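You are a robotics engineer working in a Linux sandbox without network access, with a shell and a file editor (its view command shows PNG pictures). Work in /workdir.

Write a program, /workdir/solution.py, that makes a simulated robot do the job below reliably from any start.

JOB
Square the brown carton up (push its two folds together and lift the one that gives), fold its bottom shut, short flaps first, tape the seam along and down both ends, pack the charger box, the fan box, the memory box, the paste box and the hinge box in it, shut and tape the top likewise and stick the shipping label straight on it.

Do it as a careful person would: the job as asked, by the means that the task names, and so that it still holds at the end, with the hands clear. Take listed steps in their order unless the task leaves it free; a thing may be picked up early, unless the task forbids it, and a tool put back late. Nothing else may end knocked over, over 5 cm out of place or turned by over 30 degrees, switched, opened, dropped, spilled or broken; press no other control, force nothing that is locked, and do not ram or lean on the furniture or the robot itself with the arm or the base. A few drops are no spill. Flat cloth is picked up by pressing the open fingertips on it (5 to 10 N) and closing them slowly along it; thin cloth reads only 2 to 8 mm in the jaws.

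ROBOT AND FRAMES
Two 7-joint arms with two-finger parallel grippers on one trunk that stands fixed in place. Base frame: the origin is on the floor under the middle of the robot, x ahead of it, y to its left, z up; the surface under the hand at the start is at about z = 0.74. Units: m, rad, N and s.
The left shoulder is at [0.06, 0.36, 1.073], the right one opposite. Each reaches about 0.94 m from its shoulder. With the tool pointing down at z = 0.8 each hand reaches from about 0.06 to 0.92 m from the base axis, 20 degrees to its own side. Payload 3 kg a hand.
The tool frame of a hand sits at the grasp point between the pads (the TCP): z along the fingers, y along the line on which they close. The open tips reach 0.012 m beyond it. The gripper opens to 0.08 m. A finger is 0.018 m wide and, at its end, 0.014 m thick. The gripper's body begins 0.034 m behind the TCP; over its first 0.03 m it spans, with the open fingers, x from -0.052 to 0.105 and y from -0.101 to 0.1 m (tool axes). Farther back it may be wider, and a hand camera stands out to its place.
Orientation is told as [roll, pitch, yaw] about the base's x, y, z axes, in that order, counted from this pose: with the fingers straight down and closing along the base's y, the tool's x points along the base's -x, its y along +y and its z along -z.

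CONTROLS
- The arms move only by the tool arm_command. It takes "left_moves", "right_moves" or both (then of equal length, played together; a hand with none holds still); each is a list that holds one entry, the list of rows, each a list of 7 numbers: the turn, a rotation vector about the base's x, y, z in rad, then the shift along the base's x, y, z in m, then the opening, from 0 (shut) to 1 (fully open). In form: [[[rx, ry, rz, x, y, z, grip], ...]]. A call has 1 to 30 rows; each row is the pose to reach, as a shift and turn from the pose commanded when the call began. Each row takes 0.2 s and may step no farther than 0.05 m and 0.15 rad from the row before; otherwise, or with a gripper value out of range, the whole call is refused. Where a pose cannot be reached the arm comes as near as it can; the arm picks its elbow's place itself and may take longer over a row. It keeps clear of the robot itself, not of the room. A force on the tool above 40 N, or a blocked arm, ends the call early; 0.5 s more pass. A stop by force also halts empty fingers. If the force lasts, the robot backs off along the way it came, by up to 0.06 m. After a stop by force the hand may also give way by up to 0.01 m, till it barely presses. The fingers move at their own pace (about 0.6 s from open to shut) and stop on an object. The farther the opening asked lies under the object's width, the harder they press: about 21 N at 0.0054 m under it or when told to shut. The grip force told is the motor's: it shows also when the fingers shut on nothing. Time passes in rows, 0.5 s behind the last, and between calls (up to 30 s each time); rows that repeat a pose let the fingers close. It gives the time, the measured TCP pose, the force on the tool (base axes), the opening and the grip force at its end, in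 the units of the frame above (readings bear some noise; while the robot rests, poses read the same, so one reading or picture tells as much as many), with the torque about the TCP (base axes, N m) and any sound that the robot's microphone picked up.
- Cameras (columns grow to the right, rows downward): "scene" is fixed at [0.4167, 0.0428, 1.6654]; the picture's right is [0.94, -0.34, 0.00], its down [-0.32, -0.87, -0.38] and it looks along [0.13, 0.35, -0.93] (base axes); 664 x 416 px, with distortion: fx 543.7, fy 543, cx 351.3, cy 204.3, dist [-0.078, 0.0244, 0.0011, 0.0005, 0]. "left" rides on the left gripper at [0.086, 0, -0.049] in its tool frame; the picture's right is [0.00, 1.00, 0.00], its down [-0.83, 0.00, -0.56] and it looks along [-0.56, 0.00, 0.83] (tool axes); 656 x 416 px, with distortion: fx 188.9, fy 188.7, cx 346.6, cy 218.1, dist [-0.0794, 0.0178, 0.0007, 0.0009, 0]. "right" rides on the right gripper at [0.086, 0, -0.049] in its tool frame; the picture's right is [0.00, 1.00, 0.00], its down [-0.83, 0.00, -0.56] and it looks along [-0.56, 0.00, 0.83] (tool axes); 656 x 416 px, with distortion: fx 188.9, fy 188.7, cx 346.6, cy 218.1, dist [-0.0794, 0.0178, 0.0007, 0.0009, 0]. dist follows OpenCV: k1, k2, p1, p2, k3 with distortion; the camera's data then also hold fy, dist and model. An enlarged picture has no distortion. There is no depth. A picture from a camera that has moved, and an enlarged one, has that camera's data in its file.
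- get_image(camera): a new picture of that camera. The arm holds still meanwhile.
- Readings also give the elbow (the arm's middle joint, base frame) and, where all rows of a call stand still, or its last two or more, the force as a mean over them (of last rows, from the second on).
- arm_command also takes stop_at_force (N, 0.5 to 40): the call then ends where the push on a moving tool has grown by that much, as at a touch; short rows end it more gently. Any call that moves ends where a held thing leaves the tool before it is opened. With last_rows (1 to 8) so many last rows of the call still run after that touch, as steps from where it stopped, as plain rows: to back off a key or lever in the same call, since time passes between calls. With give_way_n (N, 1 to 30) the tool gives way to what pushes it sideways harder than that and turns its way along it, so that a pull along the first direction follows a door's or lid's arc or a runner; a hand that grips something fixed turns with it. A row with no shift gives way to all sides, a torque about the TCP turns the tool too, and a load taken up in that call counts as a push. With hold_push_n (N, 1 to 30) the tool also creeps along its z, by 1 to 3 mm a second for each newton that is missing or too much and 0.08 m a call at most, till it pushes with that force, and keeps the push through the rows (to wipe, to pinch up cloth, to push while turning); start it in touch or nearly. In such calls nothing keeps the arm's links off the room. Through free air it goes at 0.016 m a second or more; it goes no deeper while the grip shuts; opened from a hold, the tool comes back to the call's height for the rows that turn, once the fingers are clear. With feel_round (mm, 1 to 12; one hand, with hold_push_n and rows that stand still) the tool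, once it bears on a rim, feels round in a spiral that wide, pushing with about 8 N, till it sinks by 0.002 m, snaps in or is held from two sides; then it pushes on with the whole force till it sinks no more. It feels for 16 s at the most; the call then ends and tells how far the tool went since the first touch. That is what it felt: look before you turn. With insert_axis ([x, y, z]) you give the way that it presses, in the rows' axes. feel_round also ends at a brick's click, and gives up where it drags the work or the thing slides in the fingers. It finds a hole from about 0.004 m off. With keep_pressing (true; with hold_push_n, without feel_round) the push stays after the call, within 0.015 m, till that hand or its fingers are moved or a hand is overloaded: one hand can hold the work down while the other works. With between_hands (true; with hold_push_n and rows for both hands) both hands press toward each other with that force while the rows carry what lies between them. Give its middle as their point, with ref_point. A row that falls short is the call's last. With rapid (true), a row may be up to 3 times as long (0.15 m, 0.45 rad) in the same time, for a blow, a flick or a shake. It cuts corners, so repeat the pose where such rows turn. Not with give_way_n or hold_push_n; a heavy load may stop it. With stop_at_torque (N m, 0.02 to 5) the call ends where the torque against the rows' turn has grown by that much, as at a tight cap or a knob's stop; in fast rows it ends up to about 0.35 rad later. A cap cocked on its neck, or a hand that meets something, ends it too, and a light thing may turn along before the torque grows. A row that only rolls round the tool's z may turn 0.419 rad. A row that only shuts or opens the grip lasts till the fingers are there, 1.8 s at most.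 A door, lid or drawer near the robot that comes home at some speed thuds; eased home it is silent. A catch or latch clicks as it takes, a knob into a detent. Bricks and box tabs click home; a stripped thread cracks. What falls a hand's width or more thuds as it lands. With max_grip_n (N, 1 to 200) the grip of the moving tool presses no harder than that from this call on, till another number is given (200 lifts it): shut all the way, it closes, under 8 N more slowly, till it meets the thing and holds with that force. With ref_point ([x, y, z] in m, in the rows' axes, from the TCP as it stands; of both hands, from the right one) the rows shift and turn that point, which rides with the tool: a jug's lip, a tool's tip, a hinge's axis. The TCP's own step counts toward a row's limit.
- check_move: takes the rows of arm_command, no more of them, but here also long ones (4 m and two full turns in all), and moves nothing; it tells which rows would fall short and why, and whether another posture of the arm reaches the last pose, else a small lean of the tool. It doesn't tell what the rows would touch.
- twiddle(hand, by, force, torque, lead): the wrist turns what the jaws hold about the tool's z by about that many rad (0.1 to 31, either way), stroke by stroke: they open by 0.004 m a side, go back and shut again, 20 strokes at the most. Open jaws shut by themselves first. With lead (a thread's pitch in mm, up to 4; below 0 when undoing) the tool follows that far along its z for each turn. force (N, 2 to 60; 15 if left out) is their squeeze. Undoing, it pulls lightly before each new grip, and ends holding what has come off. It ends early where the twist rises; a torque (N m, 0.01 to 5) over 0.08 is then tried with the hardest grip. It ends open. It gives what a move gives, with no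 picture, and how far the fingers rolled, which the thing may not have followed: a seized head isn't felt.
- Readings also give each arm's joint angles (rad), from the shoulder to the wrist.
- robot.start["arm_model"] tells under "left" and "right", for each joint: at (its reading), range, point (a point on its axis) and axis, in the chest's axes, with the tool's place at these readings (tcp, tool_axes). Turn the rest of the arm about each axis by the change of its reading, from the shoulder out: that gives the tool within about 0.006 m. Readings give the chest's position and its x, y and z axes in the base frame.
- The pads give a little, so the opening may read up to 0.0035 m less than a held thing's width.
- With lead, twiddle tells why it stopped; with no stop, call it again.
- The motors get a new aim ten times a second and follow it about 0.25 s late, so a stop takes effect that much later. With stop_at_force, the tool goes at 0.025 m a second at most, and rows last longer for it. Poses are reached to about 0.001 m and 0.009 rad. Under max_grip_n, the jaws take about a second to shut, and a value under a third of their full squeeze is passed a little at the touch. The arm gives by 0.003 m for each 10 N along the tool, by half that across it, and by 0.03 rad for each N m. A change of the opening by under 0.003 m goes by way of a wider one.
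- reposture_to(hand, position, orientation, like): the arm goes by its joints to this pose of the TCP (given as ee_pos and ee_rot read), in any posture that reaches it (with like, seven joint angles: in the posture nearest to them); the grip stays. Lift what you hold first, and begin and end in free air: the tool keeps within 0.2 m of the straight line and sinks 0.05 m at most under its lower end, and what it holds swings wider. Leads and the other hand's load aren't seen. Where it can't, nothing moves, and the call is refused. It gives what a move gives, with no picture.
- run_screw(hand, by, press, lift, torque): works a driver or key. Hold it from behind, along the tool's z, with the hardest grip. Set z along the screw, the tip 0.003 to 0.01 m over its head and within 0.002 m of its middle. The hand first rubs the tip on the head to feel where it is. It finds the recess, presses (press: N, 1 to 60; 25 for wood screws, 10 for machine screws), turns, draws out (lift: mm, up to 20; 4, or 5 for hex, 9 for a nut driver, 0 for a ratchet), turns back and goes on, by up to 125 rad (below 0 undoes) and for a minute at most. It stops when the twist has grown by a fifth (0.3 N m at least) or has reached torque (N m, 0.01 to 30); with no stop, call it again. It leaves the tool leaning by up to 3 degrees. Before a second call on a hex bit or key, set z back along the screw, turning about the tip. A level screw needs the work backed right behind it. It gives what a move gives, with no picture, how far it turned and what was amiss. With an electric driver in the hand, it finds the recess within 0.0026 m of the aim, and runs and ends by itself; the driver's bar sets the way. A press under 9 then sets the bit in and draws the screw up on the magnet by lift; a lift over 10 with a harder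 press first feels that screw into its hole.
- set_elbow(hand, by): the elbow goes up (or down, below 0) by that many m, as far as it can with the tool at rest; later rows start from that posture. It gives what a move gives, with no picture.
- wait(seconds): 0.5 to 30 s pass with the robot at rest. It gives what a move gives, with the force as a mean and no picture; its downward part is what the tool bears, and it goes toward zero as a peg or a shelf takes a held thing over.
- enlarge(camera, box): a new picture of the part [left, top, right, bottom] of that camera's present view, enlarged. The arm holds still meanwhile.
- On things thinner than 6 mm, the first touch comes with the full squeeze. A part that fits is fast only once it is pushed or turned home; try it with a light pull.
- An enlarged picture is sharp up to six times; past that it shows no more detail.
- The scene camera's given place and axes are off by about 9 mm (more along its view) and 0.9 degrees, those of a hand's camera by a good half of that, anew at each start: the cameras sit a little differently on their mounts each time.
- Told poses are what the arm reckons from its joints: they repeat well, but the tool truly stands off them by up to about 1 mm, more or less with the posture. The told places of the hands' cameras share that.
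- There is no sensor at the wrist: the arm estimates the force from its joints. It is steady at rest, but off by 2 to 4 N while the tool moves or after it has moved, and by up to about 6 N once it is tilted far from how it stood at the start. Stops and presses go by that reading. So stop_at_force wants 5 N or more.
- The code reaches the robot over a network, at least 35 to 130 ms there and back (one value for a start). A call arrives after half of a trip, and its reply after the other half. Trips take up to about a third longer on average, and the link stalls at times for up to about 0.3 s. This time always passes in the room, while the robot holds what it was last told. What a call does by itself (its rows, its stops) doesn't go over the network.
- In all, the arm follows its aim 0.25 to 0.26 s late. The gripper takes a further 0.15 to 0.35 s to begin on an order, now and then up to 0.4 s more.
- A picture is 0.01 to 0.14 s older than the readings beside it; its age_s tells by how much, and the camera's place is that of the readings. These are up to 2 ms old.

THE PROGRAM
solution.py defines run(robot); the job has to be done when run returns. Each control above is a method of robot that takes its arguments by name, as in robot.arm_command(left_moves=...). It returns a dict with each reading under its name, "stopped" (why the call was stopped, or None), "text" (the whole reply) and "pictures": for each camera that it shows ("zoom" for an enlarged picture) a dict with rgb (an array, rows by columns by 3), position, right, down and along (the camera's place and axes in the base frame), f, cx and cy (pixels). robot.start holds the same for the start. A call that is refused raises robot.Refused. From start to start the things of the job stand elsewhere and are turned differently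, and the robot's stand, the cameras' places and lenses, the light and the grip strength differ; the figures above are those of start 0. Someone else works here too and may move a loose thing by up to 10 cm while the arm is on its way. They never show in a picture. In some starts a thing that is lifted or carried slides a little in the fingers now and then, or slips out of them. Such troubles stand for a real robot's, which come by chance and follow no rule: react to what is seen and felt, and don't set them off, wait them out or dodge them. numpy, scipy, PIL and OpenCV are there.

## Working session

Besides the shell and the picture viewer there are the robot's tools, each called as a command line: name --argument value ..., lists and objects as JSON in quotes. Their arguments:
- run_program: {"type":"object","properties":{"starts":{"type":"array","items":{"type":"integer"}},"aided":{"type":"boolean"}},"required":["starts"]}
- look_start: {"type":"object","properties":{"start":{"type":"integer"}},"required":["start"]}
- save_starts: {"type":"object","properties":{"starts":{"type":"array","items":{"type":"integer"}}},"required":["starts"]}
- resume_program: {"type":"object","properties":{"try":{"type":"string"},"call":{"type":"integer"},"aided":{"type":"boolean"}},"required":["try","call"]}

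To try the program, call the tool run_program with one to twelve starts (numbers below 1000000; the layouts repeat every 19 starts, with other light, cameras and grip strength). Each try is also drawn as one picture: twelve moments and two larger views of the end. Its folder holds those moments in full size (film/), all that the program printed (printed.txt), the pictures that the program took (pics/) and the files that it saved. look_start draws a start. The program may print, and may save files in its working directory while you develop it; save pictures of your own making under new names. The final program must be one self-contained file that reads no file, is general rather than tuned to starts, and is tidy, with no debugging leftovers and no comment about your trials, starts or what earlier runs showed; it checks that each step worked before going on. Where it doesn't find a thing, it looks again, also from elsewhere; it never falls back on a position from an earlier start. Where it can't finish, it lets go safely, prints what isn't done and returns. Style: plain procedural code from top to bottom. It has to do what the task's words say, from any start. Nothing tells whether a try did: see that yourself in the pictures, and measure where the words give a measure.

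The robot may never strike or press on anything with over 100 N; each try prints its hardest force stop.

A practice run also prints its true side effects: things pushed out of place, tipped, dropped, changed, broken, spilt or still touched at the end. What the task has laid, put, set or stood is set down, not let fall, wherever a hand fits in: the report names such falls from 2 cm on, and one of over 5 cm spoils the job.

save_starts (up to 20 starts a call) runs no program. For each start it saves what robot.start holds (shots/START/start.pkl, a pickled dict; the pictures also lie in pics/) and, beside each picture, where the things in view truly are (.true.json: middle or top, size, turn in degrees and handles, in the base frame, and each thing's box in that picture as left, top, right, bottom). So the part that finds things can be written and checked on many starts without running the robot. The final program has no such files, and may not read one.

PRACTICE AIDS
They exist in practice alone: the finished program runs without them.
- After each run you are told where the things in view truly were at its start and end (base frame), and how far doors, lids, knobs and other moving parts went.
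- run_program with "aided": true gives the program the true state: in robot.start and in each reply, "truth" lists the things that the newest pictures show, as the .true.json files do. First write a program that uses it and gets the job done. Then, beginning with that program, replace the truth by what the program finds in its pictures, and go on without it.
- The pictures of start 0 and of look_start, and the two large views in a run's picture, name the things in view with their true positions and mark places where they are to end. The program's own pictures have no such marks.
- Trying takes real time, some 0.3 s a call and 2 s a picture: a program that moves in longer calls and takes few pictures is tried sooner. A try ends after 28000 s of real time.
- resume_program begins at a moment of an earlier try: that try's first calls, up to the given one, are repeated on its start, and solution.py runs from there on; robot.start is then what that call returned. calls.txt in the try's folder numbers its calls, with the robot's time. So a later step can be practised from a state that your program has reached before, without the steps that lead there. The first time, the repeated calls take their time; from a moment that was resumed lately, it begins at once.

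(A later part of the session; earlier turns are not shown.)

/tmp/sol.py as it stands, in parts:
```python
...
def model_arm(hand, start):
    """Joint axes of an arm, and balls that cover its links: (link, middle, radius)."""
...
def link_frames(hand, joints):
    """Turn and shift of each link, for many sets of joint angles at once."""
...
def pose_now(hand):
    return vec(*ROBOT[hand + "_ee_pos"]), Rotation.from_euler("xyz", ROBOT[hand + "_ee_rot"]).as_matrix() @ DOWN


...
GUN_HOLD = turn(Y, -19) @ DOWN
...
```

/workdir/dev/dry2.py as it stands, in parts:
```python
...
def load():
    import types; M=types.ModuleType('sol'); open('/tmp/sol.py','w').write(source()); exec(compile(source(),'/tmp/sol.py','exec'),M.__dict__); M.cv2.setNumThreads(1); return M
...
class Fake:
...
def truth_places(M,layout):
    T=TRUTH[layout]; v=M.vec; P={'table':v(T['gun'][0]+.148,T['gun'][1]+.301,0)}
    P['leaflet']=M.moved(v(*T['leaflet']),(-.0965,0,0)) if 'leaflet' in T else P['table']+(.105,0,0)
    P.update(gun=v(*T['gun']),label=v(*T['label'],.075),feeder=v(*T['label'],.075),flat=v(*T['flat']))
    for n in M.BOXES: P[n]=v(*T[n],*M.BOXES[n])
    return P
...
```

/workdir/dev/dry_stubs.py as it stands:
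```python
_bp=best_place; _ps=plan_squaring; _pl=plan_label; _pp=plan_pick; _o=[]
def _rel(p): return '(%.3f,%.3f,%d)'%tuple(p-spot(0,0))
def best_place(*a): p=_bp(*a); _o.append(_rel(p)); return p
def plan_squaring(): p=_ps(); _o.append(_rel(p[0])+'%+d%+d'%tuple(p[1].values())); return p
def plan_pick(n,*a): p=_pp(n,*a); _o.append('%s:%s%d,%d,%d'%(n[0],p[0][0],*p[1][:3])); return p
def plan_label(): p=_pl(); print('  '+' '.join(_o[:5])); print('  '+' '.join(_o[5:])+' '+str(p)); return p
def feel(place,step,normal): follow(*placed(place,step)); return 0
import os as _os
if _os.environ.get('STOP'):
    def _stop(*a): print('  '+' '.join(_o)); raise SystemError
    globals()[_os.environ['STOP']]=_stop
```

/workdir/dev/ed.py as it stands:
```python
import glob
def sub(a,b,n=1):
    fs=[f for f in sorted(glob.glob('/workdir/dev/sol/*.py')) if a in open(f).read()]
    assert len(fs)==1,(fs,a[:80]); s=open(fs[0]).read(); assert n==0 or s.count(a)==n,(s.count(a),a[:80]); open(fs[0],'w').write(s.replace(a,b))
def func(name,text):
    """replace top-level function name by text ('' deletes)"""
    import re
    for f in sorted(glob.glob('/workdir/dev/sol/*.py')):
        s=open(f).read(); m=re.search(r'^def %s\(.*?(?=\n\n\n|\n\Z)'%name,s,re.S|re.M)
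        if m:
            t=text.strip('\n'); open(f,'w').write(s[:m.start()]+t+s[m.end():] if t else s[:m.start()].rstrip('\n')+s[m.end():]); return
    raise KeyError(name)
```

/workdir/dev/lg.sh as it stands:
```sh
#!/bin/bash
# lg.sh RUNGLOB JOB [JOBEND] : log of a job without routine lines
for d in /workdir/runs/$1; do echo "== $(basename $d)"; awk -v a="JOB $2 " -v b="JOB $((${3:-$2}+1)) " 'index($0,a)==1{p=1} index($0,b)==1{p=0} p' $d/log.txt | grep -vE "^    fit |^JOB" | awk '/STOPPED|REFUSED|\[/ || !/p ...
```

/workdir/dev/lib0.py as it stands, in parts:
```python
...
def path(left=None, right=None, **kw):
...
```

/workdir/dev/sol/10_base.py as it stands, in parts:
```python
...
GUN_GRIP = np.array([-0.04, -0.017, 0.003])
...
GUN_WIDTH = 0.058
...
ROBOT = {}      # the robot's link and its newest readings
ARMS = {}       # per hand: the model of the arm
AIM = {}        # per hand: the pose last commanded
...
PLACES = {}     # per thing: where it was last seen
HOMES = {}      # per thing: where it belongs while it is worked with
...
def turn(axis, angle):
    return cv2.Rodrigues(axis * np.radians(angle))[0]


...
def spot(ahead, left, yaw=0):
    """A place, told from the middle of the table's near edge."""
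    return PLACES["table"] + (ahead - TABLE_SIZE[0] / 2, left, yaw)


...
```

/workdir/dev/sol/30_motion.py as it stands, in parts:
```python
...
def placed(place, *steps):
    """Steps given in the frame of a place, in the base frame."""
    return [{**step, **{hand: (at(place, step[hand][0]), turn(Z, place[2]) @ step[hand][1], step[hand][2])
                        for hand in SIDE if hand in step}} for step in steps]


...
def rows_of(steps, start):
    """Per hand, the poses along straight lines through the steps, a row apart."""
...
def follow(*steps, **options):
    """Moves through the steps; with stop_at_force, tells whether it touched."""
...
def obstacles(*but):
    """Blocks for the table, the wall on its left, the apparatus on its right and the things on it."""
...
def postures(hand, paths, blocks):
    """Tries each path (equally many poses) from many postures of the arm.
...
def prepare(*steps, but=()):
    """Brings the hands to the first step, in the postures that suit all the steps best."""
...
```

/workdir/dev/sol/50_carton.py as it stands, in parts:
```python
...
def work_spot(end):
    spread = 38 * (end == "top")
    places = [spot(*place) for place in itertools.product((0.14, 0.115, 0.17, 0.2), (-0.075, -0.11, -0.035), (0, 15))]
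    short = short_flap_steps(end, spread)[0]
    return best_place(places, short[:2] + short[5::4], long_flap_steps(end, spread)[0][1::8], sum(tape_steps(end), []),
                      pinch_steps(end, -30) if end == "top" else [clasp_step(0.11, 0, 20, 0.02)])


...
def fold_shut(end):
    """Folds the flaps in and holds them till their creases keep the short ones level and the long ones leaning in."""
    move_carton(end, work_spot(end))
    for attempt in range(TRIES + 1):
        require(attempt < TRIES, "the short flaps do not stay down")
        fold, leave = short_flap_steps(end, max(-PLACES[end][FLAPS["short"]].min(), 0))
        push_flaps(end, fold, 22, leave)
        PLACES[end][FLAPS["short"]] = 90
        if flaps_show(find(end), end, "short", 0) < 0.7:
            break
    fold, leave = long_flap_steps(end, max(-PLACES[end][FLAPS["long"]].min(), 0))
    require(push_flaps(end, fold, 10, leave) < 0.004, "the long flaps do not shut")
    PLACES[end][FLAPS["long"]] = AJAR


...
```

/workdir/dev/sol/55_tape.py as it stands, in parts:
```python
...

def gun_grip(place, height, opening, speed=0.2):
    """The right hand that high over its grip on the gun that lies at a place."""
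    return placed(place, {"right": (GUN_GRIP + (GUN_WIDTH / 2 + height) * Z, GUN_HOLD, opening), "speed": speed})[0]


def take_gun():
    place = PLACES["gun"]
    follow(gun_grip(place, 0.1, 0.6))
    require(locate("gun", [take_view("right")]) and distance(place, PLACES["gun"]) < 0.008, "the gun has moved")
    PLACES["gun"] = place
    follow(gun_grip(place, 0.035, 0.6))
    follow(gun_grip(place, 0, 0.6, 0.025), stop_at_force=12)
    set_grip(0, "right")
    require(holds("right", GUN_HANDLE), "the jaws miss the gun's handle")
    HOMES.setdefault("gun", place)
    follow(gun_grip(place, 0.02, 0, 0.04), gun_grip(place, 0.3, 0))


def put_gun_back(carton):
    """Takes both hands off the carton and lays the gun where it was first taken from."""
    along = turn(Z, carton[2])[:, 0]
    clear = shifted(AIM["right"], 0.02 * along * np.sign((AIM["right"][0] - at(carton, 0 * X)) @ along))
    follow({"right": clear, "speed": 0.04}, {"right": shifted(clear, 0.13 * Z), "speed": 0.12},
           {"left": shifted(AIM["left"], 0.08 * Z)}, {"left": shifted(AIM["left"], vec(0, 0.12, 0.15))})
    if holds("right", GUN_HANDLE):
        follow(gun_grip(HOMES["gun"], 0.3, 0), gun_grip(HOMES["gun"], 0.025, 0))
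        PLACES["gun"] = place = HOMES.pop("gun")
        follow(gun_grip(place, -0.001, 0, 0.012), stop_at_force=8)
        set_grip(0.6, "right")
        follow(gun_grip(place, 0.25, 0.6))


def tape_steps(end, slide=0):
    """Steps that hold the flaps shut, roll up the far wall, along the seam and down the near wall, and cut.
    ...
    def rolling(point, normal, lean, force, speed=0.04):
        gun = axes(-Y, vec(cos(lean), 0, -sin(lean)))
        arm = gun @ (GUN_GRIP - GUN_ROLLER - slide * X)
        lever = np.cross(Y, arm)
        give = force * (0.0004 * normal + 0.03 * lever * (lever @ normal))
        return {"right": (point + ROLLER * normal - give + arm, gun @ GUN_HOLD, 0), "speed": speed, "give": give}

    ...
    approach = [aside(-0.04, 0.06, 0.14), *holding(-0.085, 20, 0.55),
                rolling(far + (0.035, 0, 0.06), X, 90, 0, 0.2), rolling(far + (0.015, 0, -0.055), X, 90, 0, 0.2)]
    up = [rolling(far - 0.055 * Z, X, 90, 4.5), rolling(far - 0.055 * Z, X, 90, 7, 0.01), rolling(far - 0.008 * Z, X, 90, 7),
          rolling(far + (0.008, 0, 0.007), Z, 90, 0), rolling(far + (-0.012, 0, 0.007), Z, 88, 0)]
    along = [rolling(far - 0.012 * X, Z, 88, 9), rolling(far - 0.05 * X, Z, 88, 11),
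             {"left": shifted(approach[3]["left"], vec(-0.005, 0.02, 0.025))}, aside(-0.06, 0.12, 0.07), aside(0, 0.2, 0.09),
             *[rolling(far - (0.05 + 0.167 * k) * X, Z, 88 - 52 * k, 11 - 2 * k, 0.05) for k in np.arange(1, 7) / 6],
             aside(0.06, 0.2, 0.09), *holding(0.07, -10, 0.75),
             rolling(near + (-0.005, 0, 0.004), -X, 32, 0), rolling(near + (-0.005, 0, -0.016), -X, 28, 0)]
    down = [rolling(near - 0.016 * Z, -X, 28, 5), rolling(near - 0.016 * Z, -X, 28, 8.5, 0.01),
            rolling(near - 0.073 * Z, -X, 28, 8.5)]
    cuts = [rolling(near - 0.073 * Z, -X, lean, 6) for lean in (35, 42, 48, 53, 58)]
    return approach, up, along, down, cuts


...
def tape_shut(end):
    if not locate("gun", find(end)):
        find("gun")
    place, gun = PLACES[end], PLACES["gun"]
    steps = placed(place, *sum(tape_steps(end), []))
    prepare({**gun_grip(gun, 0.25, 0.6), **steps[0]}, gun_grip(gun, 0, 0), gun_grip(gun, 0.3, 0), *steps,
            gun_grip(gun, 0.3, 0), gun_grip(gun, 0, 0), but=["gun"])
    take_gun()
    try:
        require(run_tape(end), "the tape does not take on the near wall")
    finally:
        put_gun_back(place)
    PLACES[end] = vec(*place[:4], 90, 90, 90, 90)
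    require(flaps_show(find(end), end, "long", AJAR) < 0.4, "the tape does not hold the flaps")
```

```bash
cd /workdir && cat /tmp/tp.py; cat > /tmp/tq.py <<'EOF'
import sys; sys.path.insert(0,'/workdir/dev')
from dry2 import *
L=int(sys.argv[1]); end=sys.argv[2]
M=load(); R=Fake(M,L,0); M.ROBOT.update(R.start,link=R,sounds='')
for h in M.SIDE: M.model_arm(h,R.start); M.AIM[h]=(*M.pose_now(h),1.)
M.PLACES.update(truth_places(M,L)); del M.PLACES['flat']
print(M.ARMS['right']['range'].T)
for sp in eval(sys.argv[3]):
    place=M.spot(*sp); gun=M.PLACES['gun']
    steps=[M.gun_grip(gun,.25,.6),M.gun_grip(gun,0,0),M.gun_grip(gun,.3,0)]+[s for s in M.placed(place,*sum(M.tape_steps(end),[])) if 'right' in s]+[M.gun_grip(gun,.3,0),M.gun_grip(gun,0,0)]
    rows=M.rows_of([dict(s,speed=.2) for s in steps],{**M.AIM,**steps[0]})['right'][::2]
    (c,),(t,)=M.postures('right',[rows],M.obstacles('gun'))
    print(sp,np.sort(c)); print(t[c.argmin()][::3])
EOF
python3 /tmp/tq.py 5 bottom "[(.17,-.035,15)]"; python3 /tmp/tq.py 3 bottom "[(.14,-.075,0)]"
```

```text
import sys; sys.path.insert(0,'/workdir/dev'); L=int(sys.argv[1]); end=sys.argv[2]; sys.argv=['x','13']
from dry2 import *
import itertools
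M=load(); R=Fake(M,L,False); M.ROBOT.update(R.start,link=R)
for h in M.SIDE: M.model_arm(h,R.start); M.AIM[h]=(*M.pose_now(h),1.)
P=M.PLACES; P.update(truth_places(M,L)); del P['flat']
print(M.ARMS['right']['range'].T)
for pl in itertools.product((.14,.17,.2),(-.075,-.11),(0,15)):
    place=M.spot(*pl); steps=M.placed(place,*sum(M.tape_steps(end),[])); o='%s room %.0f'%(pl,M.room_around(place,M.INNER)*1000)
    for h in M.SIDE:
        path=[s[h] for s in steps if h in s]
        if h=='right': path=[M.gun_grip(0,0)[h],M.gun_grip(.3,0)[h]]+path+[M.gun_grip(.3,0)[h]]
        rows=M.rows_of([{h:p} for p in path],{h:path[0]})[h]
        (c,),(t,)=M.postures(h,[rows],M.obstacles('gun')); b=t[c.argmin()]; a=M.ARMS[h]['range']; m=np.minimum(b-a[:,0],a[:,1]-b); i,j=np.unravel_index(m.argmin(),m.shape)
        o+=' | %s %.1f q%d m%.2f at %d/%d dq %.2f'%(h[0],c.min(),j+1,m.min(),i,len(b),abs(np.diff(b,axis=0)).max())
        if pl==(.14,-.075,0) and h=='right': print(b[::4])
    print(o)
[[-2.86 -1.73 -2.86  0.1  -2.86 -0.58 -3.65]
 [ 2.86  1.73  2.86  3.04  2.86  3.12  2.08]]
(0.17, -0.035, 15) [   2.33    2.36    2.38    2.43    2.44    3.2     3.27   33.13   96.3   140.02  892.83  899.27  899.76  905.93 1572.23 3991.98]
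[[ 0.8  -0.45 -0.23  2.75 -0.43  0.57  0.73]
 [ 0.64  0.29 -0.24  2.54 -1.76  0.01  2.  ]
 [ 0.72 -0.29 -0.2   2.8  -0.51  0.35  0.81]
 [ 0.94 -0.28 -0.32  2.37  0.03  0.87  0.7 ]
 [ 0.97  0.21 -0.45  1.78  0.84  1.23  0.85]
 [ 0.85  0.58 -0.34  1.37  1.52  1.25  1.3 ]
 [ 0.88  0.53 -0.31  1.63  1.6   1.19  1.08]
 [ 0.99  0.24 -0.3   1.96  1.61  1.05  0.93]
 [ 1.14 -0.18 -0.18  2.48  2.    0.72  0.17]
 [ 1.22 -0.4   0.06  2.84  2.73  0.74 -0.75]
 [ 1.17 -0.16  0.04  2.83  2.71  0.95 -0.78]
 [ 1.11 -0.27 -0.1   2.68  1.89  0.62  0.05]
 [ 0.79 -0.47 -0.03  2.71  0.56  0.64  0.54]
 [ 0.47 -0.48  0.13  2.75 -0.14  0.57  0.52]
 [ 0.04  0.28  0.35  2.57 -1.73  0.16  1.89]]
[[-2.86 -1.73 -2.86  0.1  -2.86 -0.58 -3.65]
 [ 2.86  1.73  2.86  3.04  2.86  3.12  2.08]]
(0.14, -0.075, 0) [   5.09    5.16    5.18    5.25    5.28    6.1     7.72  266.36  279.46  281.4   991.59  992.89  992.93  993.69 1015.59 2025.83]
[[ 0.83 -0.11 -0.49  2.43 -0.22  0.49  0.33]
 [ 0.57  0.44 -0.15  2.44  0.34 -0.06 -0.08]
 [ 1.1   0.03 -0.76  2.48 -0.1   0.31  0.25]
 [ 1.26  0.   -0.9   2.08  0.2   0.89  0.36]
 [ 0.99  0.47 -0.85  1.56  1.03  1.43  0.65]
 [ 0.81  0.65 -0.67  1.35  1.6   1.39  1.24]
 [ 0.86  0.65 -0.6   1.61  1.77  1.28  1.07]
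 [ 1.    0.4  -0.64  1.82  1.69  1.18  1.05]
 [ 1.27 -0.11 -0.57  2.36  1.93  0.7   0.3 ]
 [ 1.3  -0.32 -0.33  2.71  2.66  0.66 -0.75]
 [ 1.3  -0.07 -0.29  2.81  2.83  1.03 -1.  ]
 [ 1.24 -0.17 -0.43  2.6   2.14  0.65 -0.1 ]
 [ 1.02 -0.25 -0.46  2.53  0.8   0.57  0.35]
 [ 0.77 -0.2  -0.39  2.38 -0.08  0.65  0.34]
 [ 0.69  0.22 -0.33  2.49  0.06  0.11  0.15]]
```

```bash
cd /workdir && cat >> /tmp/tq.py <<'EOF'
    arm=M.ARMS['right']
    def sig(q):
        turns,shifts=M.link_frames('right',q); tcp=turns[:,7]@arm['tcp']+shifts[:,7]
        axis=np.einsum("nkij,kj->nki",turns[:,:7],arm["axis"]); point=np.einsum("nkij,kj->nki",turns[:,:7],arm["point"])+shifts[:,:7]
        return np.linalg.svd(np.concatenate([np.cross(axis,tcp[:,None]-point),.3*axis],axis=2),compute_uv=False)[:,-1]
    print('sig',sig(t[c.argmin()])[::2]*100)
    for i in np.argsort(c)[:11]:
        b=t[i]; a=arm['range']; m=np.minimum(b-a[:,0],a[:,1]-b); k,j=np.unravel_index(m.argmin(),m.shape); s=sig(b)
        print('%.1f'%c[i],b[0],b[3],'q%d m%.2f@%d dq %.2f sig %.3f@%d'%(j+1,m.min(),k,abs(np.diff(b,axis=0)).max(),s.min(),s.argmin()))
EOF
sed -i 's/; print(t\[c.argmin()\]\[::3\])//; s/print(sp,np.sort(c))/print(sp)/; /range.\].T)/d' /tmp/tq.py; python3 /tmp/tq.py 5 bottom "[(.17,-.035,15)]"; python3 /tmp/tq.py 3 bottom "[(.14,-.075,0)]";  python3 /tmp/tq.py 2 bottom "[(.14,-.075,0)]"
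```

```text
(0.17, -0.035, 15)
sig [12.11  3.3   2.52  8.08 14.53 13.44 12.09 11.49 12.3  13.36 13.64 13.47 11.04 10.43 11.43 12.23 11.36  8.68 12.33 15.13  7.74  4.31]
2.3 [ 0.8  -0.45 -0.23  2.75 -0.43  0.57  0.73] [ 0.64  0.29 -0.24  2.54 -1.76  0.01  2.  ] q7 m0.07@3 dq 0.90 sig 0.025@4
2.4 [ 0.61 -0.45 -0.03  2.76 -0.28  0.54  0.62] [ 0.33  0.28  0.06  2.56 -1.75  0.09  1.95] q5 m0.07@29 dq 1.06 sig 0.016@41
2.4 [ 0.6  -0.45 -0.02  2.76 -0.27  0.54  0.62] [ 0.31  0.28  0.08  2.56 -1.75  0.09  1.94] q5 m0.07@29 dq 1.08 sig 0.015@41
2.4 [ 1.17 -0.53 -0.61  2.72 -0.72  0.67  0.94] [ 1.38  0.45 -0.96  2.66 -1.15 -0.27  1.54] q5 m0.08@28 dq 0.86 sig 0.029@42
2.4 [ 1.18 -0.53 -0.62  2.72 -0.73  0.67  0.94] [ 1.38  0.44 -0.95  2.66 -1.13 -0.26  1.51] q5 m0.08@28 dq 0.86 sig 0.029@42
3.2 [ 0.41 -0.46  0.19  2.77 -0.1   0.52  0.5 ] [-0.03  0.3   0.42  2.57 -1.75  0.18  1.89] q5 m0.05@29 dq 1.18 sig 0.022@41
3.3 [ 2.64  0.95 -2.01  2.69  1.01  0.87 -0.28] [ 1.98  0.71 -1.05  2.59  1.77  0.34 -0.8 ] q5 m0.08@28 dq 0.86 sig 0.029@42
33.1 [-1.94  0.53  2.5   2.72 -0.74  0.68  0.95] [-1.77 -0.43  2.21  2.67 -1.09 -0.26  1.47] q3 m0.00@37 dq 0.87 sig 0.021@42
96.3 [-0.09 -0.58  0.75  2.75  0.45  0.57  0.1 ] [-1.95 -0.32  2.58  2.79 -0.05 -0.22  0.55] q5 m0.00@28 dq 1.19 sig 0.025@5
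140.0 [ 0.56 -0.45  0.02  2.76 -0.24  0.53  0.6 ] [ 0.25  0.28  0.14  2.56 -1.74  0.11  1.93] q5 m0.07@29 dq 1.02 sig 0.014@41
892.8 [ 0.2  -0.49  0.43  2.77  0.11  0.52  0.35] [-1.74 -0.26  2.24  2.8  -0.59 -0.16  0.99] q6 m0.00@25 dq 0.99 sig 0.009@2
(0.14, -0.075, 0)
sig [ 8.97  4.9   5.71  5.48  9.56  9.35  9.99 10.22 11.39 13.26 13.12 14.03 10.94  9.79 11.48 12.75 11.16  8.96  9.61 11.52  9.71  4.87]
5.1 [ 0.83 -0.11 -0.49  2.43 -0.22  0.49  0.33] [ 0.57  0.44 -0.15  2.44  0.34 -0.06 -0.08] q5 m0.01@28 dq 0.47 sig 0.049@42
5.2 [ 0.37 -0.1  -0.03  2.43 -0.12  0.48  0.26] [ 0.45  0.44 -0.16  2.44 -0.33 -0.06  0.47] q5 m0.00@28 dq 0.44 sig 0.039@43
5.2 [ 0.37 -0.1  -0.03  2.43 -0.12  0.48  0.26] [ 0.45  0.44 -0.16  2.44 -0.33 -0.06  0.48] q5 m0.00@28 dq 0.44 sig 0.039@43
5.2 [ 0.35 -0.1  -0.02  2.43 -0.12  0.48  0.26] [ 0.44  0.44 -0.15  2.44 -0.36 -0.06  0.5 ] q5 m0.00@28 dq 0.47 sig 0.039@43
5.3 [ 0.97 -0.12 -0.63  2.43 -0.26  0.5   0.36] [ 0.61  0.45 -0.16  2.42  0.52 -0.05 -0.22] q5 m0.01@28 dq 0.49 sig 0.046@6
6.1 [ 1.99  0.81 -1.73  2.34  1.08  0.87 -0.55] [ 1.52  0.87 -1.02  2.28  1.61  0.51 -0.89] q5 m0.00@28 dq 0.53 sig 0.049@42
7.7 [ 0.29 -0.1   0.05  2.43 -0.1   0.48  0.25] [ 0.42  0.44 -0.15  2.43 -0.45 -0.05  0.58] q5 m0.00@28 dq 0.57 sig 0.043@43
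266.4 [-0.37 -0.13  0.72  2.43  0.06  0.48  0.13] [-0.04  0.47  0.23  2.32 -1.21  0.1   1.17] q5 m0.00@28 dq 0.63 sig 0.039@24
279.5 [-0.22 -0.12  0.57  2.43  0.01  0.48  0.16] [ 0.1   0.45  0.1   2.34 -1.09  0.05  1.09] q3 m0.00@43 dq 0.58 sig 0.039@3
281.4 [-0.15 -0.11  0.49  2.43 -0.01  0.48  0.18] [ 0.16  0.45  0.04  2.35 -1.02  0.03  1.04] q3 m0.00@43 dq 0.57 sig 0.038@3
991.6 [ 1.13 -0.14 -0.8   2.42 -0.31  0.5   0.39] [ 0.65  0.46 -0.18  2.4   0.67 -0.04 -0.35] q6 m0.00@26 dq 0.58 sig 0.008@9
(0.14, -0.075, 0)
sig [10.06  3.28  4.59  6.54 13.48 13.99 12.9  12.58 12.86 13.53 13.55 12.9  11.01 10.17 10.72 11.34 10.96  9.84 11.27 12.83 10.37  3.44]
214.1 [ 0.53 -0.24 -0.16  2.58 -0.22  0.48  0.37] [ 0.62  0.38 -0.33  2.57 -0.5  -0.14  0.67] q5 m0.00@28 dq 0.63 sig 0.023@43
215.3 [ 0.79 -0.26 -0.43  2.57 -0.35  0.5   0.46] [ 0.62  0.37 -0.22  2.6  -0.   -0.14  0.25] q5 m0.00@28 dq 0.58 sig 0.032@5
216.5 [ 0.96 -0.28 -0.61  2.56 -0.44  0.52  0.53] [ 0.61  0.37 -0.17  2.6   0.2  -0.14  0.08] q5 m0.00@28 dq 0.62 sig 0.032@5
216.5 [ 1.   -0.29 -0.65  2.56 -0.46  0.53  0.54] [ 0.61  0.37 -0.17  2.59  0.22 -0.14  0.07] q5 m0.00@28 dq 0.62 sig 0.032@5
217.4 [ 0.39 -0.23 -0.01  2.58 -0.15  0.48  0.32] [ 0.6   0.39 -0.35  2.54 -0.77 -0.13  0.9 ] q5 m0.00@28 dq 0.80 sig 0.033@2
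217.7 [ 2.2   0.84 -1.86  2.49  1.08  0.86 -0.52] [ 1.63  0.78 -1.02  2.41  1.68  0.44 -0.94] q5 m0.00@28 dq 0.64 sig 0.033@42
217.8 [ 0.38 -0.23 -0.    2.58 -0.14  0.48  0.31] [ 0.6   0.39 -0.35  2.54 -0.78 -0.13  0.91] q5 m0.00@28 dq 0.81 sig 0.033@2
220.6 [ 2.67  0.35 -2.26  2.57  0.4   0.51 -0.07] [ 2.86 -0.43 -2.67  2.41 -1.55  0.17  1.47] q1 m0.00@3 dq 1.18 sig 0.033@42
265.5 [ 0.14 -0.24  0.24  2.58 -0.02  0.47  0.23] [ 0.47  0.39 -0.27  2.47 -1.15 -0.09  1.23] q5 m0.00@28 dq 1.13 sig 0.023@3
287.2 [-1.95  0.34  2.31  2.55 -0.59  0.56  0.63] [-2.52 -0.37  2.86  2.6   0.25 -0.15  0.04] q3 m0.00@3 dq 0.63 sig 0.032@5
300.8 [-0.04 -0.26  0.43  2.58  0.08  0.47  0.15] [ 0.21  0.38 -0.02  2.43 -1.38 -0.    1.4 ] q5 m0.00@28 dq 1.08 sig 0.026@42
```

```bash
cd /workdir && python3 - <<'EOF'
import sys; sys.path.insert(0,'dev')
from ed import *
func('gun_grip','''
def gun_grip(place, height, opening, speed=0.2):
    """The right hand that high over its grip on the gun that lies at a place; higher up it rights itself."""
    tool = turn(Y, np.interp(height, (0.025, 0.12, 0.3), (0, 22, 30))) @ GUN_HOLD
    return placed(place, {"right": (GUN_GRIP + (GUN_WIDTH / 2 + height) * Z, tool, opening), "speed": speed})[0]
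''')
sub('''    follow(gun_grip(place, 0.1, 0.6))
''','''    follow(gun_grip(place, 0.12, 0.6))
''')
sub('follow(gun_grip(place, 0.035, 0.6))','follow(gun_grip(place, 0.03, 0.6, 0.1))')
sub('follow(gun_grip(place, 0.02, 0, 0.04), gun_grip(place, 0.3, 0))','follow(gun_grip(place, 0.025, 0, 0.04), gun_grip(place, 0.12, 0, 0.1), gun_grip(place, 0.33, 0))')
sub('''        follow(gun_grip(HOMES["gun"], 0.3, 0), gun_grip(HOMES["gun"], 0.025, 0))
''','''        follow(*[gun_grip(HOMES["gun"], height, 0, speed) for height, speed in ((0.33, 0.2), (0.12, 0.2), (0.02, 0.1))])
''')
sub('follow(gun_grip(place, 0.25, 0.6))','follow(gun_grip(place, 0.03, 0.6, 0.1), gun_grip(place, 0.12, 0.6), gun_grip(place, 0.25, 0.6))')
sub('''    prepare({**gun_grip(gun, 0.25, 0.6), **steps[0]}, gun_grip(gun, 0, 0), gun_grip(gun, 0.3, 0), *steps,
            gun_grip(gun, 0.3, 0), gun_grip(gun, 0, 0), but=["gun"])
''','''    fetch = [gun_grip(gun, height, 0.6) for height in (0.33, 0.12, 0.025, 0)]
    prepare({**fetch[0], **steps[0]}, *fetch, *fetch[::-1], *steps, *fetch, but=["gun"])
''')
sub('''            rolling(near - 0.073 * Z, -X, 28, 8.5)]''','''            rolling(near - 0.073 * Z, -X, 30, 8.5)]''')
sub(', -X, 28,',', -X, 30,',0)
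sub('(-0.075, -0.11, -0.035), (0, 15))]','(-0.06, -0.1, -0.025), (0, 12, 24))]')
sub('"short", 0) < 0.7','"short", 0) < 0.45')
EOF
time STOP=open_for_packing HIDE=look,~,stand_up,draw_flat,push_f,move_c python3 dev/dry2.py 0,5,3,9,12,2,7,1 | sed -e 's/ *r.hand.gun -[0-9]//' -e 's/ *l.hand.bottom -[0-9]//' | grep -v "::$"
```

```text
== 0: 86 calls, 255 s sim, cpu 22
  (0.050,-0.060,-12)-1+1 (0.140,-0.025,12)
== 5: 85 calls, 251 s sim, cpu 22
  run_tape:bot: l.q4 13
  (0.110,-0.040,0)-1+1 (0.140,-0.025,24)
== 3: 86 calls, 249 s sim, cpu 22
  (0.050,-0.040,0)+1+1 (0.115,-0.025,12)
== 9: 85 calls, 247 s sim, cpu 21
  (0.080,0.000,0)+1+1 (0.115,-0.025,24)
== 12: 85 calls, 253 s sim, cpu 21
  run_tape:bot: l.q4 63
  (0.080,-0.080,-12)-1+1 (0.115,-0.025,24)
== 2: 86 calls, 250 s sim, cpu 21
  (0.050,-0.040,0)+1+1 (0.115,-0.025,12)
== 7: 87 calls, 256 s sim, cpu 22
  (0.050,-0.060,-12)-1+1 (0.115,-0.025,12)
== 1: 86 calls, 250 s sim, cpu 22
  (0.050,-0.060,-12)+1+1 (0.115,-0.025,12)
real	1m27.406s
user	2m48.690s
sys	0m3.220s
```

```bash
cd /workdir && python3 dev/build.py peek=run_tape,feel size=.45
```

```text
1555 lines
```

run_program --starts '[9,3,2,11]' --aided true

```text
start 9: the program ran to its end; ended at 269 s after 108 calls; force stops 0; side effects: none; picture: runs/037_start9/film.png
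truly, at the start (base frame, m): charger box middle [0.69, 0.435, 0.755], turned -115.0 degrees; brown carton inside top [0.484, 0.294, 0.818], turned -102.0 degrees; fan box middle [0.716, 0.255, 0.751], turned -127.0 degrees; memory box middle [0.684, 0.166, 0.749], turned 9.0 degrees; paste box middle [0.692, 0.085, 0.752], turned -24.0 degrees; hinge box middle [0.741, 0.016, 0.752], turned 1.0 degrees; shipping label middle [0.541, 0.493, 0.815], turned -96.0 degrees; label feeder middle [0.566, 0.491, 0.777], turned -96.0 degrees; brown carton back wall middle [0.492, 0.139, 0.751], turned to 178.0 degrees (shut 90.0, open 0.0); brown carton left bottom flap middle [0.452, 0.337, 0.748], turned to 0.0 degrees (shut 90.0, open 0.0); brown carton back top flap middle [0.574, 0.121, 0.751], turned to 0.0 degrees (shut 90.0, open 0.0); brown carton back bottom flap middle [0.41, 0.156, 0.751], turned to 0.0 degrees (shut 90.0, open 0.0); brown carton left wall middle [0.53, 0.32, 0.748], turned to 2.0 degrees (shut 90.0, open 0.0); brown carton front bottom flap middle [0.441, 0.303, 0.742], turned to 0.0 degrees (shut 90.0, open 0.0); red tape gun middle [0.552, -0.111, 0.769], turned 10.0 degrees; brown carton left top flap middle [0.609, 0.303, 0.748], turned to 0.0 degrees (shut 90.0, open 0.0)
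truly, at the end (base frame, m): brown carton middle [0.434, 0.241, 0.861], turned -155.0 degrees; charger box middle [0.69, 0.435, 0.755], turned -115.0 degrees; brown carton inside top [0.466, 0.172, 0.901], turned -155.0 degrees; fan box middle [0.716, 0.255, 0.751], turned -127.0 degrees; memory box middle [0.684, 0.166, 0.749], turned 9.0 degrees; paste box middle [0.692, 0.085, 0.752], turned -24.0 degrees; hinge box middle [0.741, 0.016, 0.752], turned 1.0 degrees; shipping label middle [0.541, 0.493, 0.815], turned -96.0 degrees; brown carton front bottom flap middle [0.447, 0.213, 0.93], turned to 53.2 degrees (shut 90.0, open 0.0); brown carton back bottom flap middle [0.485, 0.129, 0.93], turned to 53.3 degrees (shut 90.0, open 0.0); brown carton right bottom flap middle [0.4, 0.14, 0.902], turned to 91.7 degrees (shut 90.0, open 0.0); brown carton left bottom flap middle [0.533, 0.203, 0.905], turned to 87.4 degrees (shut 90.0, open 0.0); brown carton right wall middle [0.365, 0.124, 0.861], turned to 89.6 degrees (shut 90.0, open 0.0); brown carton back wall middle [0.498, 0.102, 0.861], turned to 90.4 degrees (shut 90.0, open 0.0); brown carton left wall middle [0.567, 0.219, 0.861], turned to 89.6 degrees (shut 90.0, open 0.0); red tape gun middle [0.553, -0.11, 0.769], turned 10.0 degrees
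truly, parts that move: brown carton back wall turns from 90 (shut) to 0 (open) degrees: 178 at the start, 45 to 178 on the way, 90.4 at the end; brown carton left bottom flap turns from 90 (shut) to 0 (open) degrees: 0 at the start, 0 to 142.1 on the way, 87.4 at the end; brown carton back top flap turns from 90 (shut) to 0 (open) degrees: 0 at the start, 0 to 1 on the way, 1 at the end; brown carton back bottom flap turns from 90 (shut) to 0 (open) degrees: 0 at the start, -0.2 to 90.3 on the way, 53.3 at the end; brown carton left wall turns from 90 (shut) to 0 (open) degrees: 2 at the start, 2 to 135 on the way, 89.6 at the end; brown carton front bottom flap turns from 90 (shut) to 0 (open) degrees: 0 at the start, -0.4 to 90.3 on the way, 53.2 at the end; brown carton left top flap turns from 90 (shut) to 0 (open) degrees: 0 at the start, 0 to 0.3 on the way, 0.3 at the end; brown carton front top flap turns from 90 (shut) to 0 (open) degrees: 0 at the start, 0 to 3.2 on the way, 1.5 at the end
Stopped: the tape does not take on the far wall. Not done: taping the bottom, turning the carton over, packing the memory box, packing the paste box, packing the charger box, packing the fan box, packing the hinge box, folding the top, taping the top, sticking the label on.

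start 3: the program ran to its end; ended at 814 s after 400 calls; force stops 0; side effects: none; picture: runs/037_start3/film.png
truly, at the start (base frame, m): charger box middle [0.721, 0.431, 0.755], turned 147.0 degrees; brown carton inside top [0.519, 0.195, 0.818], turned -99.0 degrees; fan box middle [0.741, 0.263, 0.751], turned -81.0 degrees; memory box middle [0.741, 0.159, 0.749], turned 110.0 degrees; paste box middle [0.749, 0.045, 0.752], turned 50.0 degrees; hinge box middle [0.87, -0.048, 0.752], turned -116.0 degrees; shipping label middle [0.527, 0.425, 0.815], turned -103.0 degrees; label feeder middle [0.552, 0.419, 0.777], turned -103.0 degrees; brown carton left bottom flap middle [0.485, 0.237, 0.748], turned to 0.0 degrees (shut 90.0, open 0.0); brown carton front bottom flap middle [0.476, 0.203, 0.742], turned to 0.0 degrees (shut 90.0, open 0.0); brown carton back bottom flap middle [0.452, 0.055, 0.751], turned to 0.0 degrees (shut 90.0, open 0.0); brown carton left wall middle [0.564, 0.224, 0.748], turned to 2.0 degrees (shut 90.0, open 0.0); brown carton back wall middle [0.535, 0.041, 0.751], turned to 178.0 degrees (shut 90.0, open 0.0); red tape gun middle [0.602, -0.161, 0.769], turned 10.0 degrees; brown carton left top flap middle [0.643, 0.211, 0.748], turned to 0.0 degrees (shut 90.0, open 0.0); brown carton back top flap middle [0.617, 0.028, 0.751], turned to 0.0 degrees (shut 90.0, open 0.0)
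truly, at the end (base frame, m): brown carton middle [0.543, 0.16, 0.787], turned 12.0 degrees; shipping label middle [0.551, 0.122, 0.835], turned -78.0 degrees; brown carton back top flap middle [0.568, 0.048, 0.833], turned to 90.2 degrees (shut 90.0, open 0.0); brown carton front top flap middle [0.551, 0.123, 0.833], turned to 90.3 degrees (shut 90.0, open 0.0); brown carton left top flap middle [0.487, 0.07, 0.829], turned to 90.0 degrees (shut 90.0, open 0.0); brown carton back wall middle [0.576, 0.01, 0.787], turned to 90.6 degrees (shut 90.0, open 0.0); brown carton right top flap middle [0.632, 0.1, 0.829], turned to 90.0 degrees (shut 90.0, open 0.0); label feeder middle [0.552, 0.419, 0.777], turned -103.0 degrees; red tape gun middle [0.603, -0.157, 0.769], turned 10.0 degrees; brown carton left wall middle [0.45, 0.062, 0.787], turned to 89.4 degrees (shut 90.0, open 0.0); brown carton right wall middle [0.669, 0.108, 0.787], turned to 89.4 degrees (shut 90.0, open 0.0)
truly, parts that move: brown carton left bottom flap turns from 90 (shut) to 0 (open) degrees: 0 at the start, 0 to 141 on the way, 89.7 at the end; brown carton front bottom flap turns from 90 (shut) to 0 (open) degrees: 0 at the start, -0.2 to 90.3 on the way, 90 at the end; brown carton back bottom flap turns from 90 (shut) to 0 (open) degrees: 0 at the start, -0.5 to 90.4 on the way, 90 at the end; brown carton left wall turns from 90 (shut) to 0 (open) degrees: 2 at the start, 2 to 135 on the way, 89.4 at the end; brown carton back wall turns from 90 (shut) to 0 (open) degrees: 178 at the start, 45 to 178 on the way, 90.6 at the end; brown carton left top flap turns from 90 (shut) to 0 (open) degrees: 0 at the start, -90.2 to 147.2 on the way, 90 at the end; brown carton back top flap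 turns from 90 (shut) to 0 (open) degrees: 0 at the start, -81.1 to 90.3 on the way, 90.2 at the end; brown carton front top flap turns from 90 (shut) to 0 (open) degrees: 0 at the start, -80.4 to 90.3 on the way, 90.3 at the end
The carton is packed, taped and labelled.

start 2: the program ran to its end; ended at 805 s after 416 calls; force stops 0; side effects: px label is still touched; picture: runs/037_start2/film.png
truly, at the start (base frame, m): brown carton middle [0.536, 0.194, 0.742], turned -106.0 degrees; charger box middle [0.722, 0.459, 0.755], turned 0.0 degrees; brown carton inside top [0.498, 0.205, 0.818], turned -106.0 degrees; fan box middle [0.756, 0.162, 0.751], turned -39.0 degrees; memory box middle [0.677, 0.376, 0.749], turned 98.0 degrees; paste box middle [0.765, 0.035, 0.752], turned -91.0 degrees; hinge box middle [0.678, -0.002, 0.752], turned -13.0 degrees; shipping label middle [0.486, 0.436, 0.815], turned -115.0 degrees; label feeder middle [0.51, 0.425, 0.777], turned -115.0 degrees; brown carton back top flap middle [0.574, 0.026, 0.751], turned to 0.0 degrees (shut 90.0, open 0.0); red tape gun middle [0.552, -0.161, 0.769], turned 10.0 degrees; brown carton back wall middle [0.494, 0.05, 0.751], turned to 178.0 degrees (shut 90.0, open 0.0); brown carton left bottom flap middle [0.47, 0.25, 0.748], turned to 0.0 degrees (shut 90.0, open 0.0); brown carton left wall middle [0.546, 0.227, 0.748], turned to 2.0 degrees (shut 90.0, open 0.0); brown carton back bottom flap middle [0.413, 0.074, 0.751], turned to 0.0 degrees (shut 90.0, open 0.0); brown carton front bottom flap middle [0.456, 0.217, 0.742], turned to 0.0 degrees (shut 90.0, open 0.0)
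truly, at the end (base frame, m): shipping label middle [0.449, 0.454, 1.072], turned -115.0 degrees; label feeder middle [0.51, 0.425, 0.777], turned -115.0 degrees; brown carton front top flap middle [0.539, 0.146, 0.832], turned to 92.0 degrees (shut 90.0, open 0.0)
truly, parts that move: brown carton back top flap turns from 90 (shut) to 0 (open) degrees: 0 at the start, -81 to 92.2 on the way, 92.2 at the end; brown carton back wall turns from 90 (shut) to 0 (open) degrees: 178 at the start, 45 to 178 on the way, 90.3 at the end; brown carton left bottom flap turns from 90 (shut) to 0 (open) degrees: 0 at the start, 0 to 141.6 on the way, 89.7 at the end; brown carton left wall turns from 90 (shut) to 0 (open) degrees: 2 at the start, 2 to 135 on the way, 89.7 at the end; brown carton back bottom flap turns from 90 (shut) to 0 (open) degrees: 0 at the start, -0.7 to 90.5 on the way, 90 at the end; brown carton front bottom flap turns from 90 (shut) to 0 (open) degrees: 0 at the start, -0.4 to 90.4 on the way, 90 at the end; brown carton left top flap turns from 90 (shut) to 0 (open) degrees: 0 at the start, -90.2 to 146.2 on the way, 117.7 at the end; brown carton front top flap turns from 90 (shut) to 0 (open) degrees: 0 at the start, -81.4 to 92 on the way, 92 at the end
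Stopped: an arm finds no way to its next pose. Not done: sticking the label on.

start 11: the program ran to its end; ended at 242 s after 96 calls; force stops 0; side effects: none; picture: runs/037_start11/film.png
truly, at the start (base frame, m): charger box middle [0.74, 0.43, 0.755], turned -105.0 degrees; brown carton inside top [0.481, 0.251, 0.818], turned -94.0 degrees; fan box middle [0.718, 0.297, 0.751], turned -64.0 degrees; memory box middle [0.769, 0.175, 0.749], turned -79.0 degrees; paste box middle [0.736, 0.087, 0.752], turned 26.0 degrees; hinge box middle [0.716, 0.016, 0.752], turned -9.0 degrees; shipping label middle [0.587, 0.506, 0.815], turned -104.0 degrees; brown carton right wall middle [0.507, 0.063, 0.744], turned to 2.0 degrees (shut 90.0, open 0.0); brown carton back wall middle [0.51, 0.098, 0.751], turned to 178.0 degrees (shut 90.0, open 0.0); brown carton right bottom flap middle [0.428, 0.069, 0.744], turned to -0.0 degrees (shut 90.0, open 0.0); brown carton back bottom flap middle [0.426, 0.104, 0.751], turned to 0.0 degrees (shut 90.0, open 0.0); brown carton left bottom flap middle [0.443, 0.289, 0.748], turned to 0.0 degrees (shut 90.0, open 0.0); brown carton right top flap middle [0.587, 0.058, 0.744], turned to -0.0 degrees (shut 90.0, open 0.0); brown carton back top flap middle [0.593, 0.092, 0.751], turned to 0.0 degrees (shut 90.0, open 0.0); red tape gun middle [0.602, -0.111, 0.769], turned 10.0 degrees; brown carton front bottom flap middle [0.437, 0.254, 0.742], turned to 0.0 degrees (shut 90.0, open 0.0)
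truly, at the end (base frame, m): brown carton middle [0.508, 0.262, 0.861], turned -177.0 degrees; charger box middle [0.74, 0.43, 0.755], turned -105.0 degrees; brown carton inside top [0.512, 0.186, 0.901], turned -177.0 degrees; fan box middle [0.718, 0.297, 0.751], turned -64.0 degrees; memory box middle [0.769, 0.175, 0.749], turned -79.0 degrees; paste box middle [0.736, 0.087, 0.752], turned 26.0 degrees; hinge box middle [0.716, 0.016, 0.752], turned -9.0 degrees; shipping label middle [0.587, 0.506, 0.815], turned -104.0 degrees; brown carton front bottom flap middle [0.51, 0.232, 0.93], turned to 52.9 degrees (shut 90.0, open 0.0); brown carton back bottom flap middle [0.517, 0.139, 0.93], turned to 52.8 degrees (shut 90.0, open 0.0); brown carton right bottom flap middle [0.44, 0.182, 0.904], turned to 89.5 degrees (shut 90.0, open 0.0); brown carton left bottom flap middle [0.587, 0.189, 0.904], turned to 88.5 degrees (shut 90.0, open 0.0); brown carton right wall middle [0.402, 0.179, 0.861], turned to 90.8 degrees (shut 90.0, open 0.0); brown carton back wall middle [0.519, 0.109, 0.861], turned to 89.2 degrees (shut 90.0, open 0.0); brown carton right top flap middle [0.402, 0.18, 0.782], turned to -0.3 degrees (shut 90.0, open 0.0); brown carton back top flap middle [0.519, 0.109, 0.778], turned to 0.5 degrees (shut 90.0, open 0.0)
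truly, parts that move: brown carton right wall turns from 90 (shut) to 0 (open) degrees: 2 at the start, 2 to 135 on the way, 90.8 at the end; brown carton back wall turns from 90 (shut) to 0 (open) degrees: 178 at the start, 45 to 178 on the way, 89.2 at the end; brown carton right bottom flap turns from 90 (shut) to 0 (open) degrees: -0 at the start, -0 to 147.8 on the way, 89.5 at the end; brown carton back bottom flap turns from 90 (shut) to 0 (open) degrees: 0 at the start, -0.3 to 90.3 on the way, 52.8 at the end; brown carton left bottom flap turns from 90 (shut) to 0 (open) degrees: 0 at the start, 0 to 146 on the way, 88.5 at the end; brown carton right top flap turns from 90 (shut) to 0 (open) degrees: -0 at the start, -0.3 to -0 on the way, -0.3 at the end; brown carton back top flap turns from 90 (shut) to 0 (open) degrees: 0 at the start, 0 to 1 on the way, 0.5 at the end; brown carton front bottom flap turns from 90 (shut) to 0 (open) degrees: 0 at the start, -0.8 to 90.3 on the way, 52.9 at the end
The left hand could not get clear: stopped in row 1 (right hand): the held thing left the tool; the commanded pose is now the measured one
Stopped: stopped in row 15 (right hand): the held thing left the tool; the commanded pose is now the measured one. Not done: taping the bottom, turning the carton over, packing the memory box, packing the paste box, packing the charger box, packing the fan box, packing the hinge box, folding the top, taping the top, sticking the label on.
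```

```bash
cd /workdir; W=170 N=45 dev/lg.sh '037_start9' 3 | sed -e 's/ b[tw]f*=.*//'; tail -n 3 runs/037*/printed.txt
```

```text
== 037_start9
    locate True bottom (0.4674,0.1717,25.4,86.5,91.3,54.3,55.0) ERR(0,1) 0.4 bbf=53
    locate True gun (0.5519,-0.1108,10.0) ERR(0,0) -0.0 (old)  
#82 t218 rp tape_shut:6 r q(0.5,-0.0,-0.0,2.0,0.0,1.4,0.3) dq0.07
#83 t220 rp tape_shut:6 l q(0.2,-0.5,0.2,2.6,0.1,1.1,-2.4) dq0.02
#85 t223 mv take_gun:2 |r e(1,0,0) F(2,1,0) o48.0
    locate True gun (0.5524,-0.1095,9.9) ERR(0,1) -0.1  
#87 t225 mv take_gun:5 |r F(2,-2,-1) o48.0
#88 t227 mv take_gun:6 |r F(1,0,0) o48.0
#89 t228 mv take_gun:7 |r F(0,-1,1) o22.0
#90 t232 mv take_gun:10 |r F(1,1,-6) o22.0
#91 t241 mv run_tape:4 |l e(1,-2,5) F(2,2,15) o42.6 |r F(0,0,-4) o22.0 T(0.0,-0.2,0.1) g21
       peek inside(467,170,901) -155.0 gun in tool (-37,17,17) h(51,0,-15) bbf=90
#93 t243 mv feel:4 |r e(2,0,1) F(3,1,-5) o22.0 T(0.2,-0.6,-0.0) g21
       peek inside(467,170,901) -155.0 gun in tool (-37,17,17) h(51,-1,-14) bbf=90
#95 t247 mv run_tape:7 |r e(0,-1,0) F(0,0,-5) o22.0 T(0.1,-0.2,0.0) g21
       peek inside(467,170,901) -155.0 gun in tool (-37,17,18) h(50,0,-14) bbf=90
#97 t251 mv put_gun_back:4 |l F(0,-1,0) o43.6 |r F(0,0,-5) o22.0
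#98 t256 mv put_gun_back:7 |r e(0,0,-1) F(1,0,-4) o22.0
#99 t259 mv put_gun_back:9 |r e(0,0,1) F(1,0,2) o22.0
#100 t260 mv put_gun_back:10 |r F(2,0,1) o48.0
#101 t262 mv put_gun_back:11 |r e(-1,0,0) F(3,0,-1) o48.0
TROUBLE require<run_tape<tape_shut the tape does not take on the far wall
#105 t264 mv let_go:7 |l F(0,0,0) o79.6
#106 t266 mv let_go:8 |l e(0,1,0) F(0,1,0) o79.6
#107 t268 mv let_go:7 |r F(2,1,0) o80.0
#108 t269 mv let_go:8 |r e(0,0,1) F(2,0,-1) o80.0
RETURNED job 3
==> runs/037_start11/printed.txt <==
The left hand could not get clear: stopped in row 1 (right hand): the held thing left the tool; the commanded pose is now the measured one
Stopped: stopped in row 15 (right hand): the held thing left the tool; the commanded pose is now the measured one. Not done: taping the bottom, turning the carton over, packing the memory box, packing the paste box, packing the charger box, packing the fan box, packing the hinge box, folding the top, taping the top, sticking the label on.

==> runs/037_start2/printed.txt <==
Stopped: an arm finds no way to its next pose. Not done: sticking the label on.

==> runs/037_start3/printed.txt <==
The carton is packed, taped and labelled.

==> runs/037_start9/printed.txt <==
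Stopped: the tape does not take on the far wall. Not done: taping the bottom, turning the carton over, packing the memory box, packing the paste box, packing the charger box, packing the fan box, packing the hinge box, folding the top, taping the top, sticking the label on.
```

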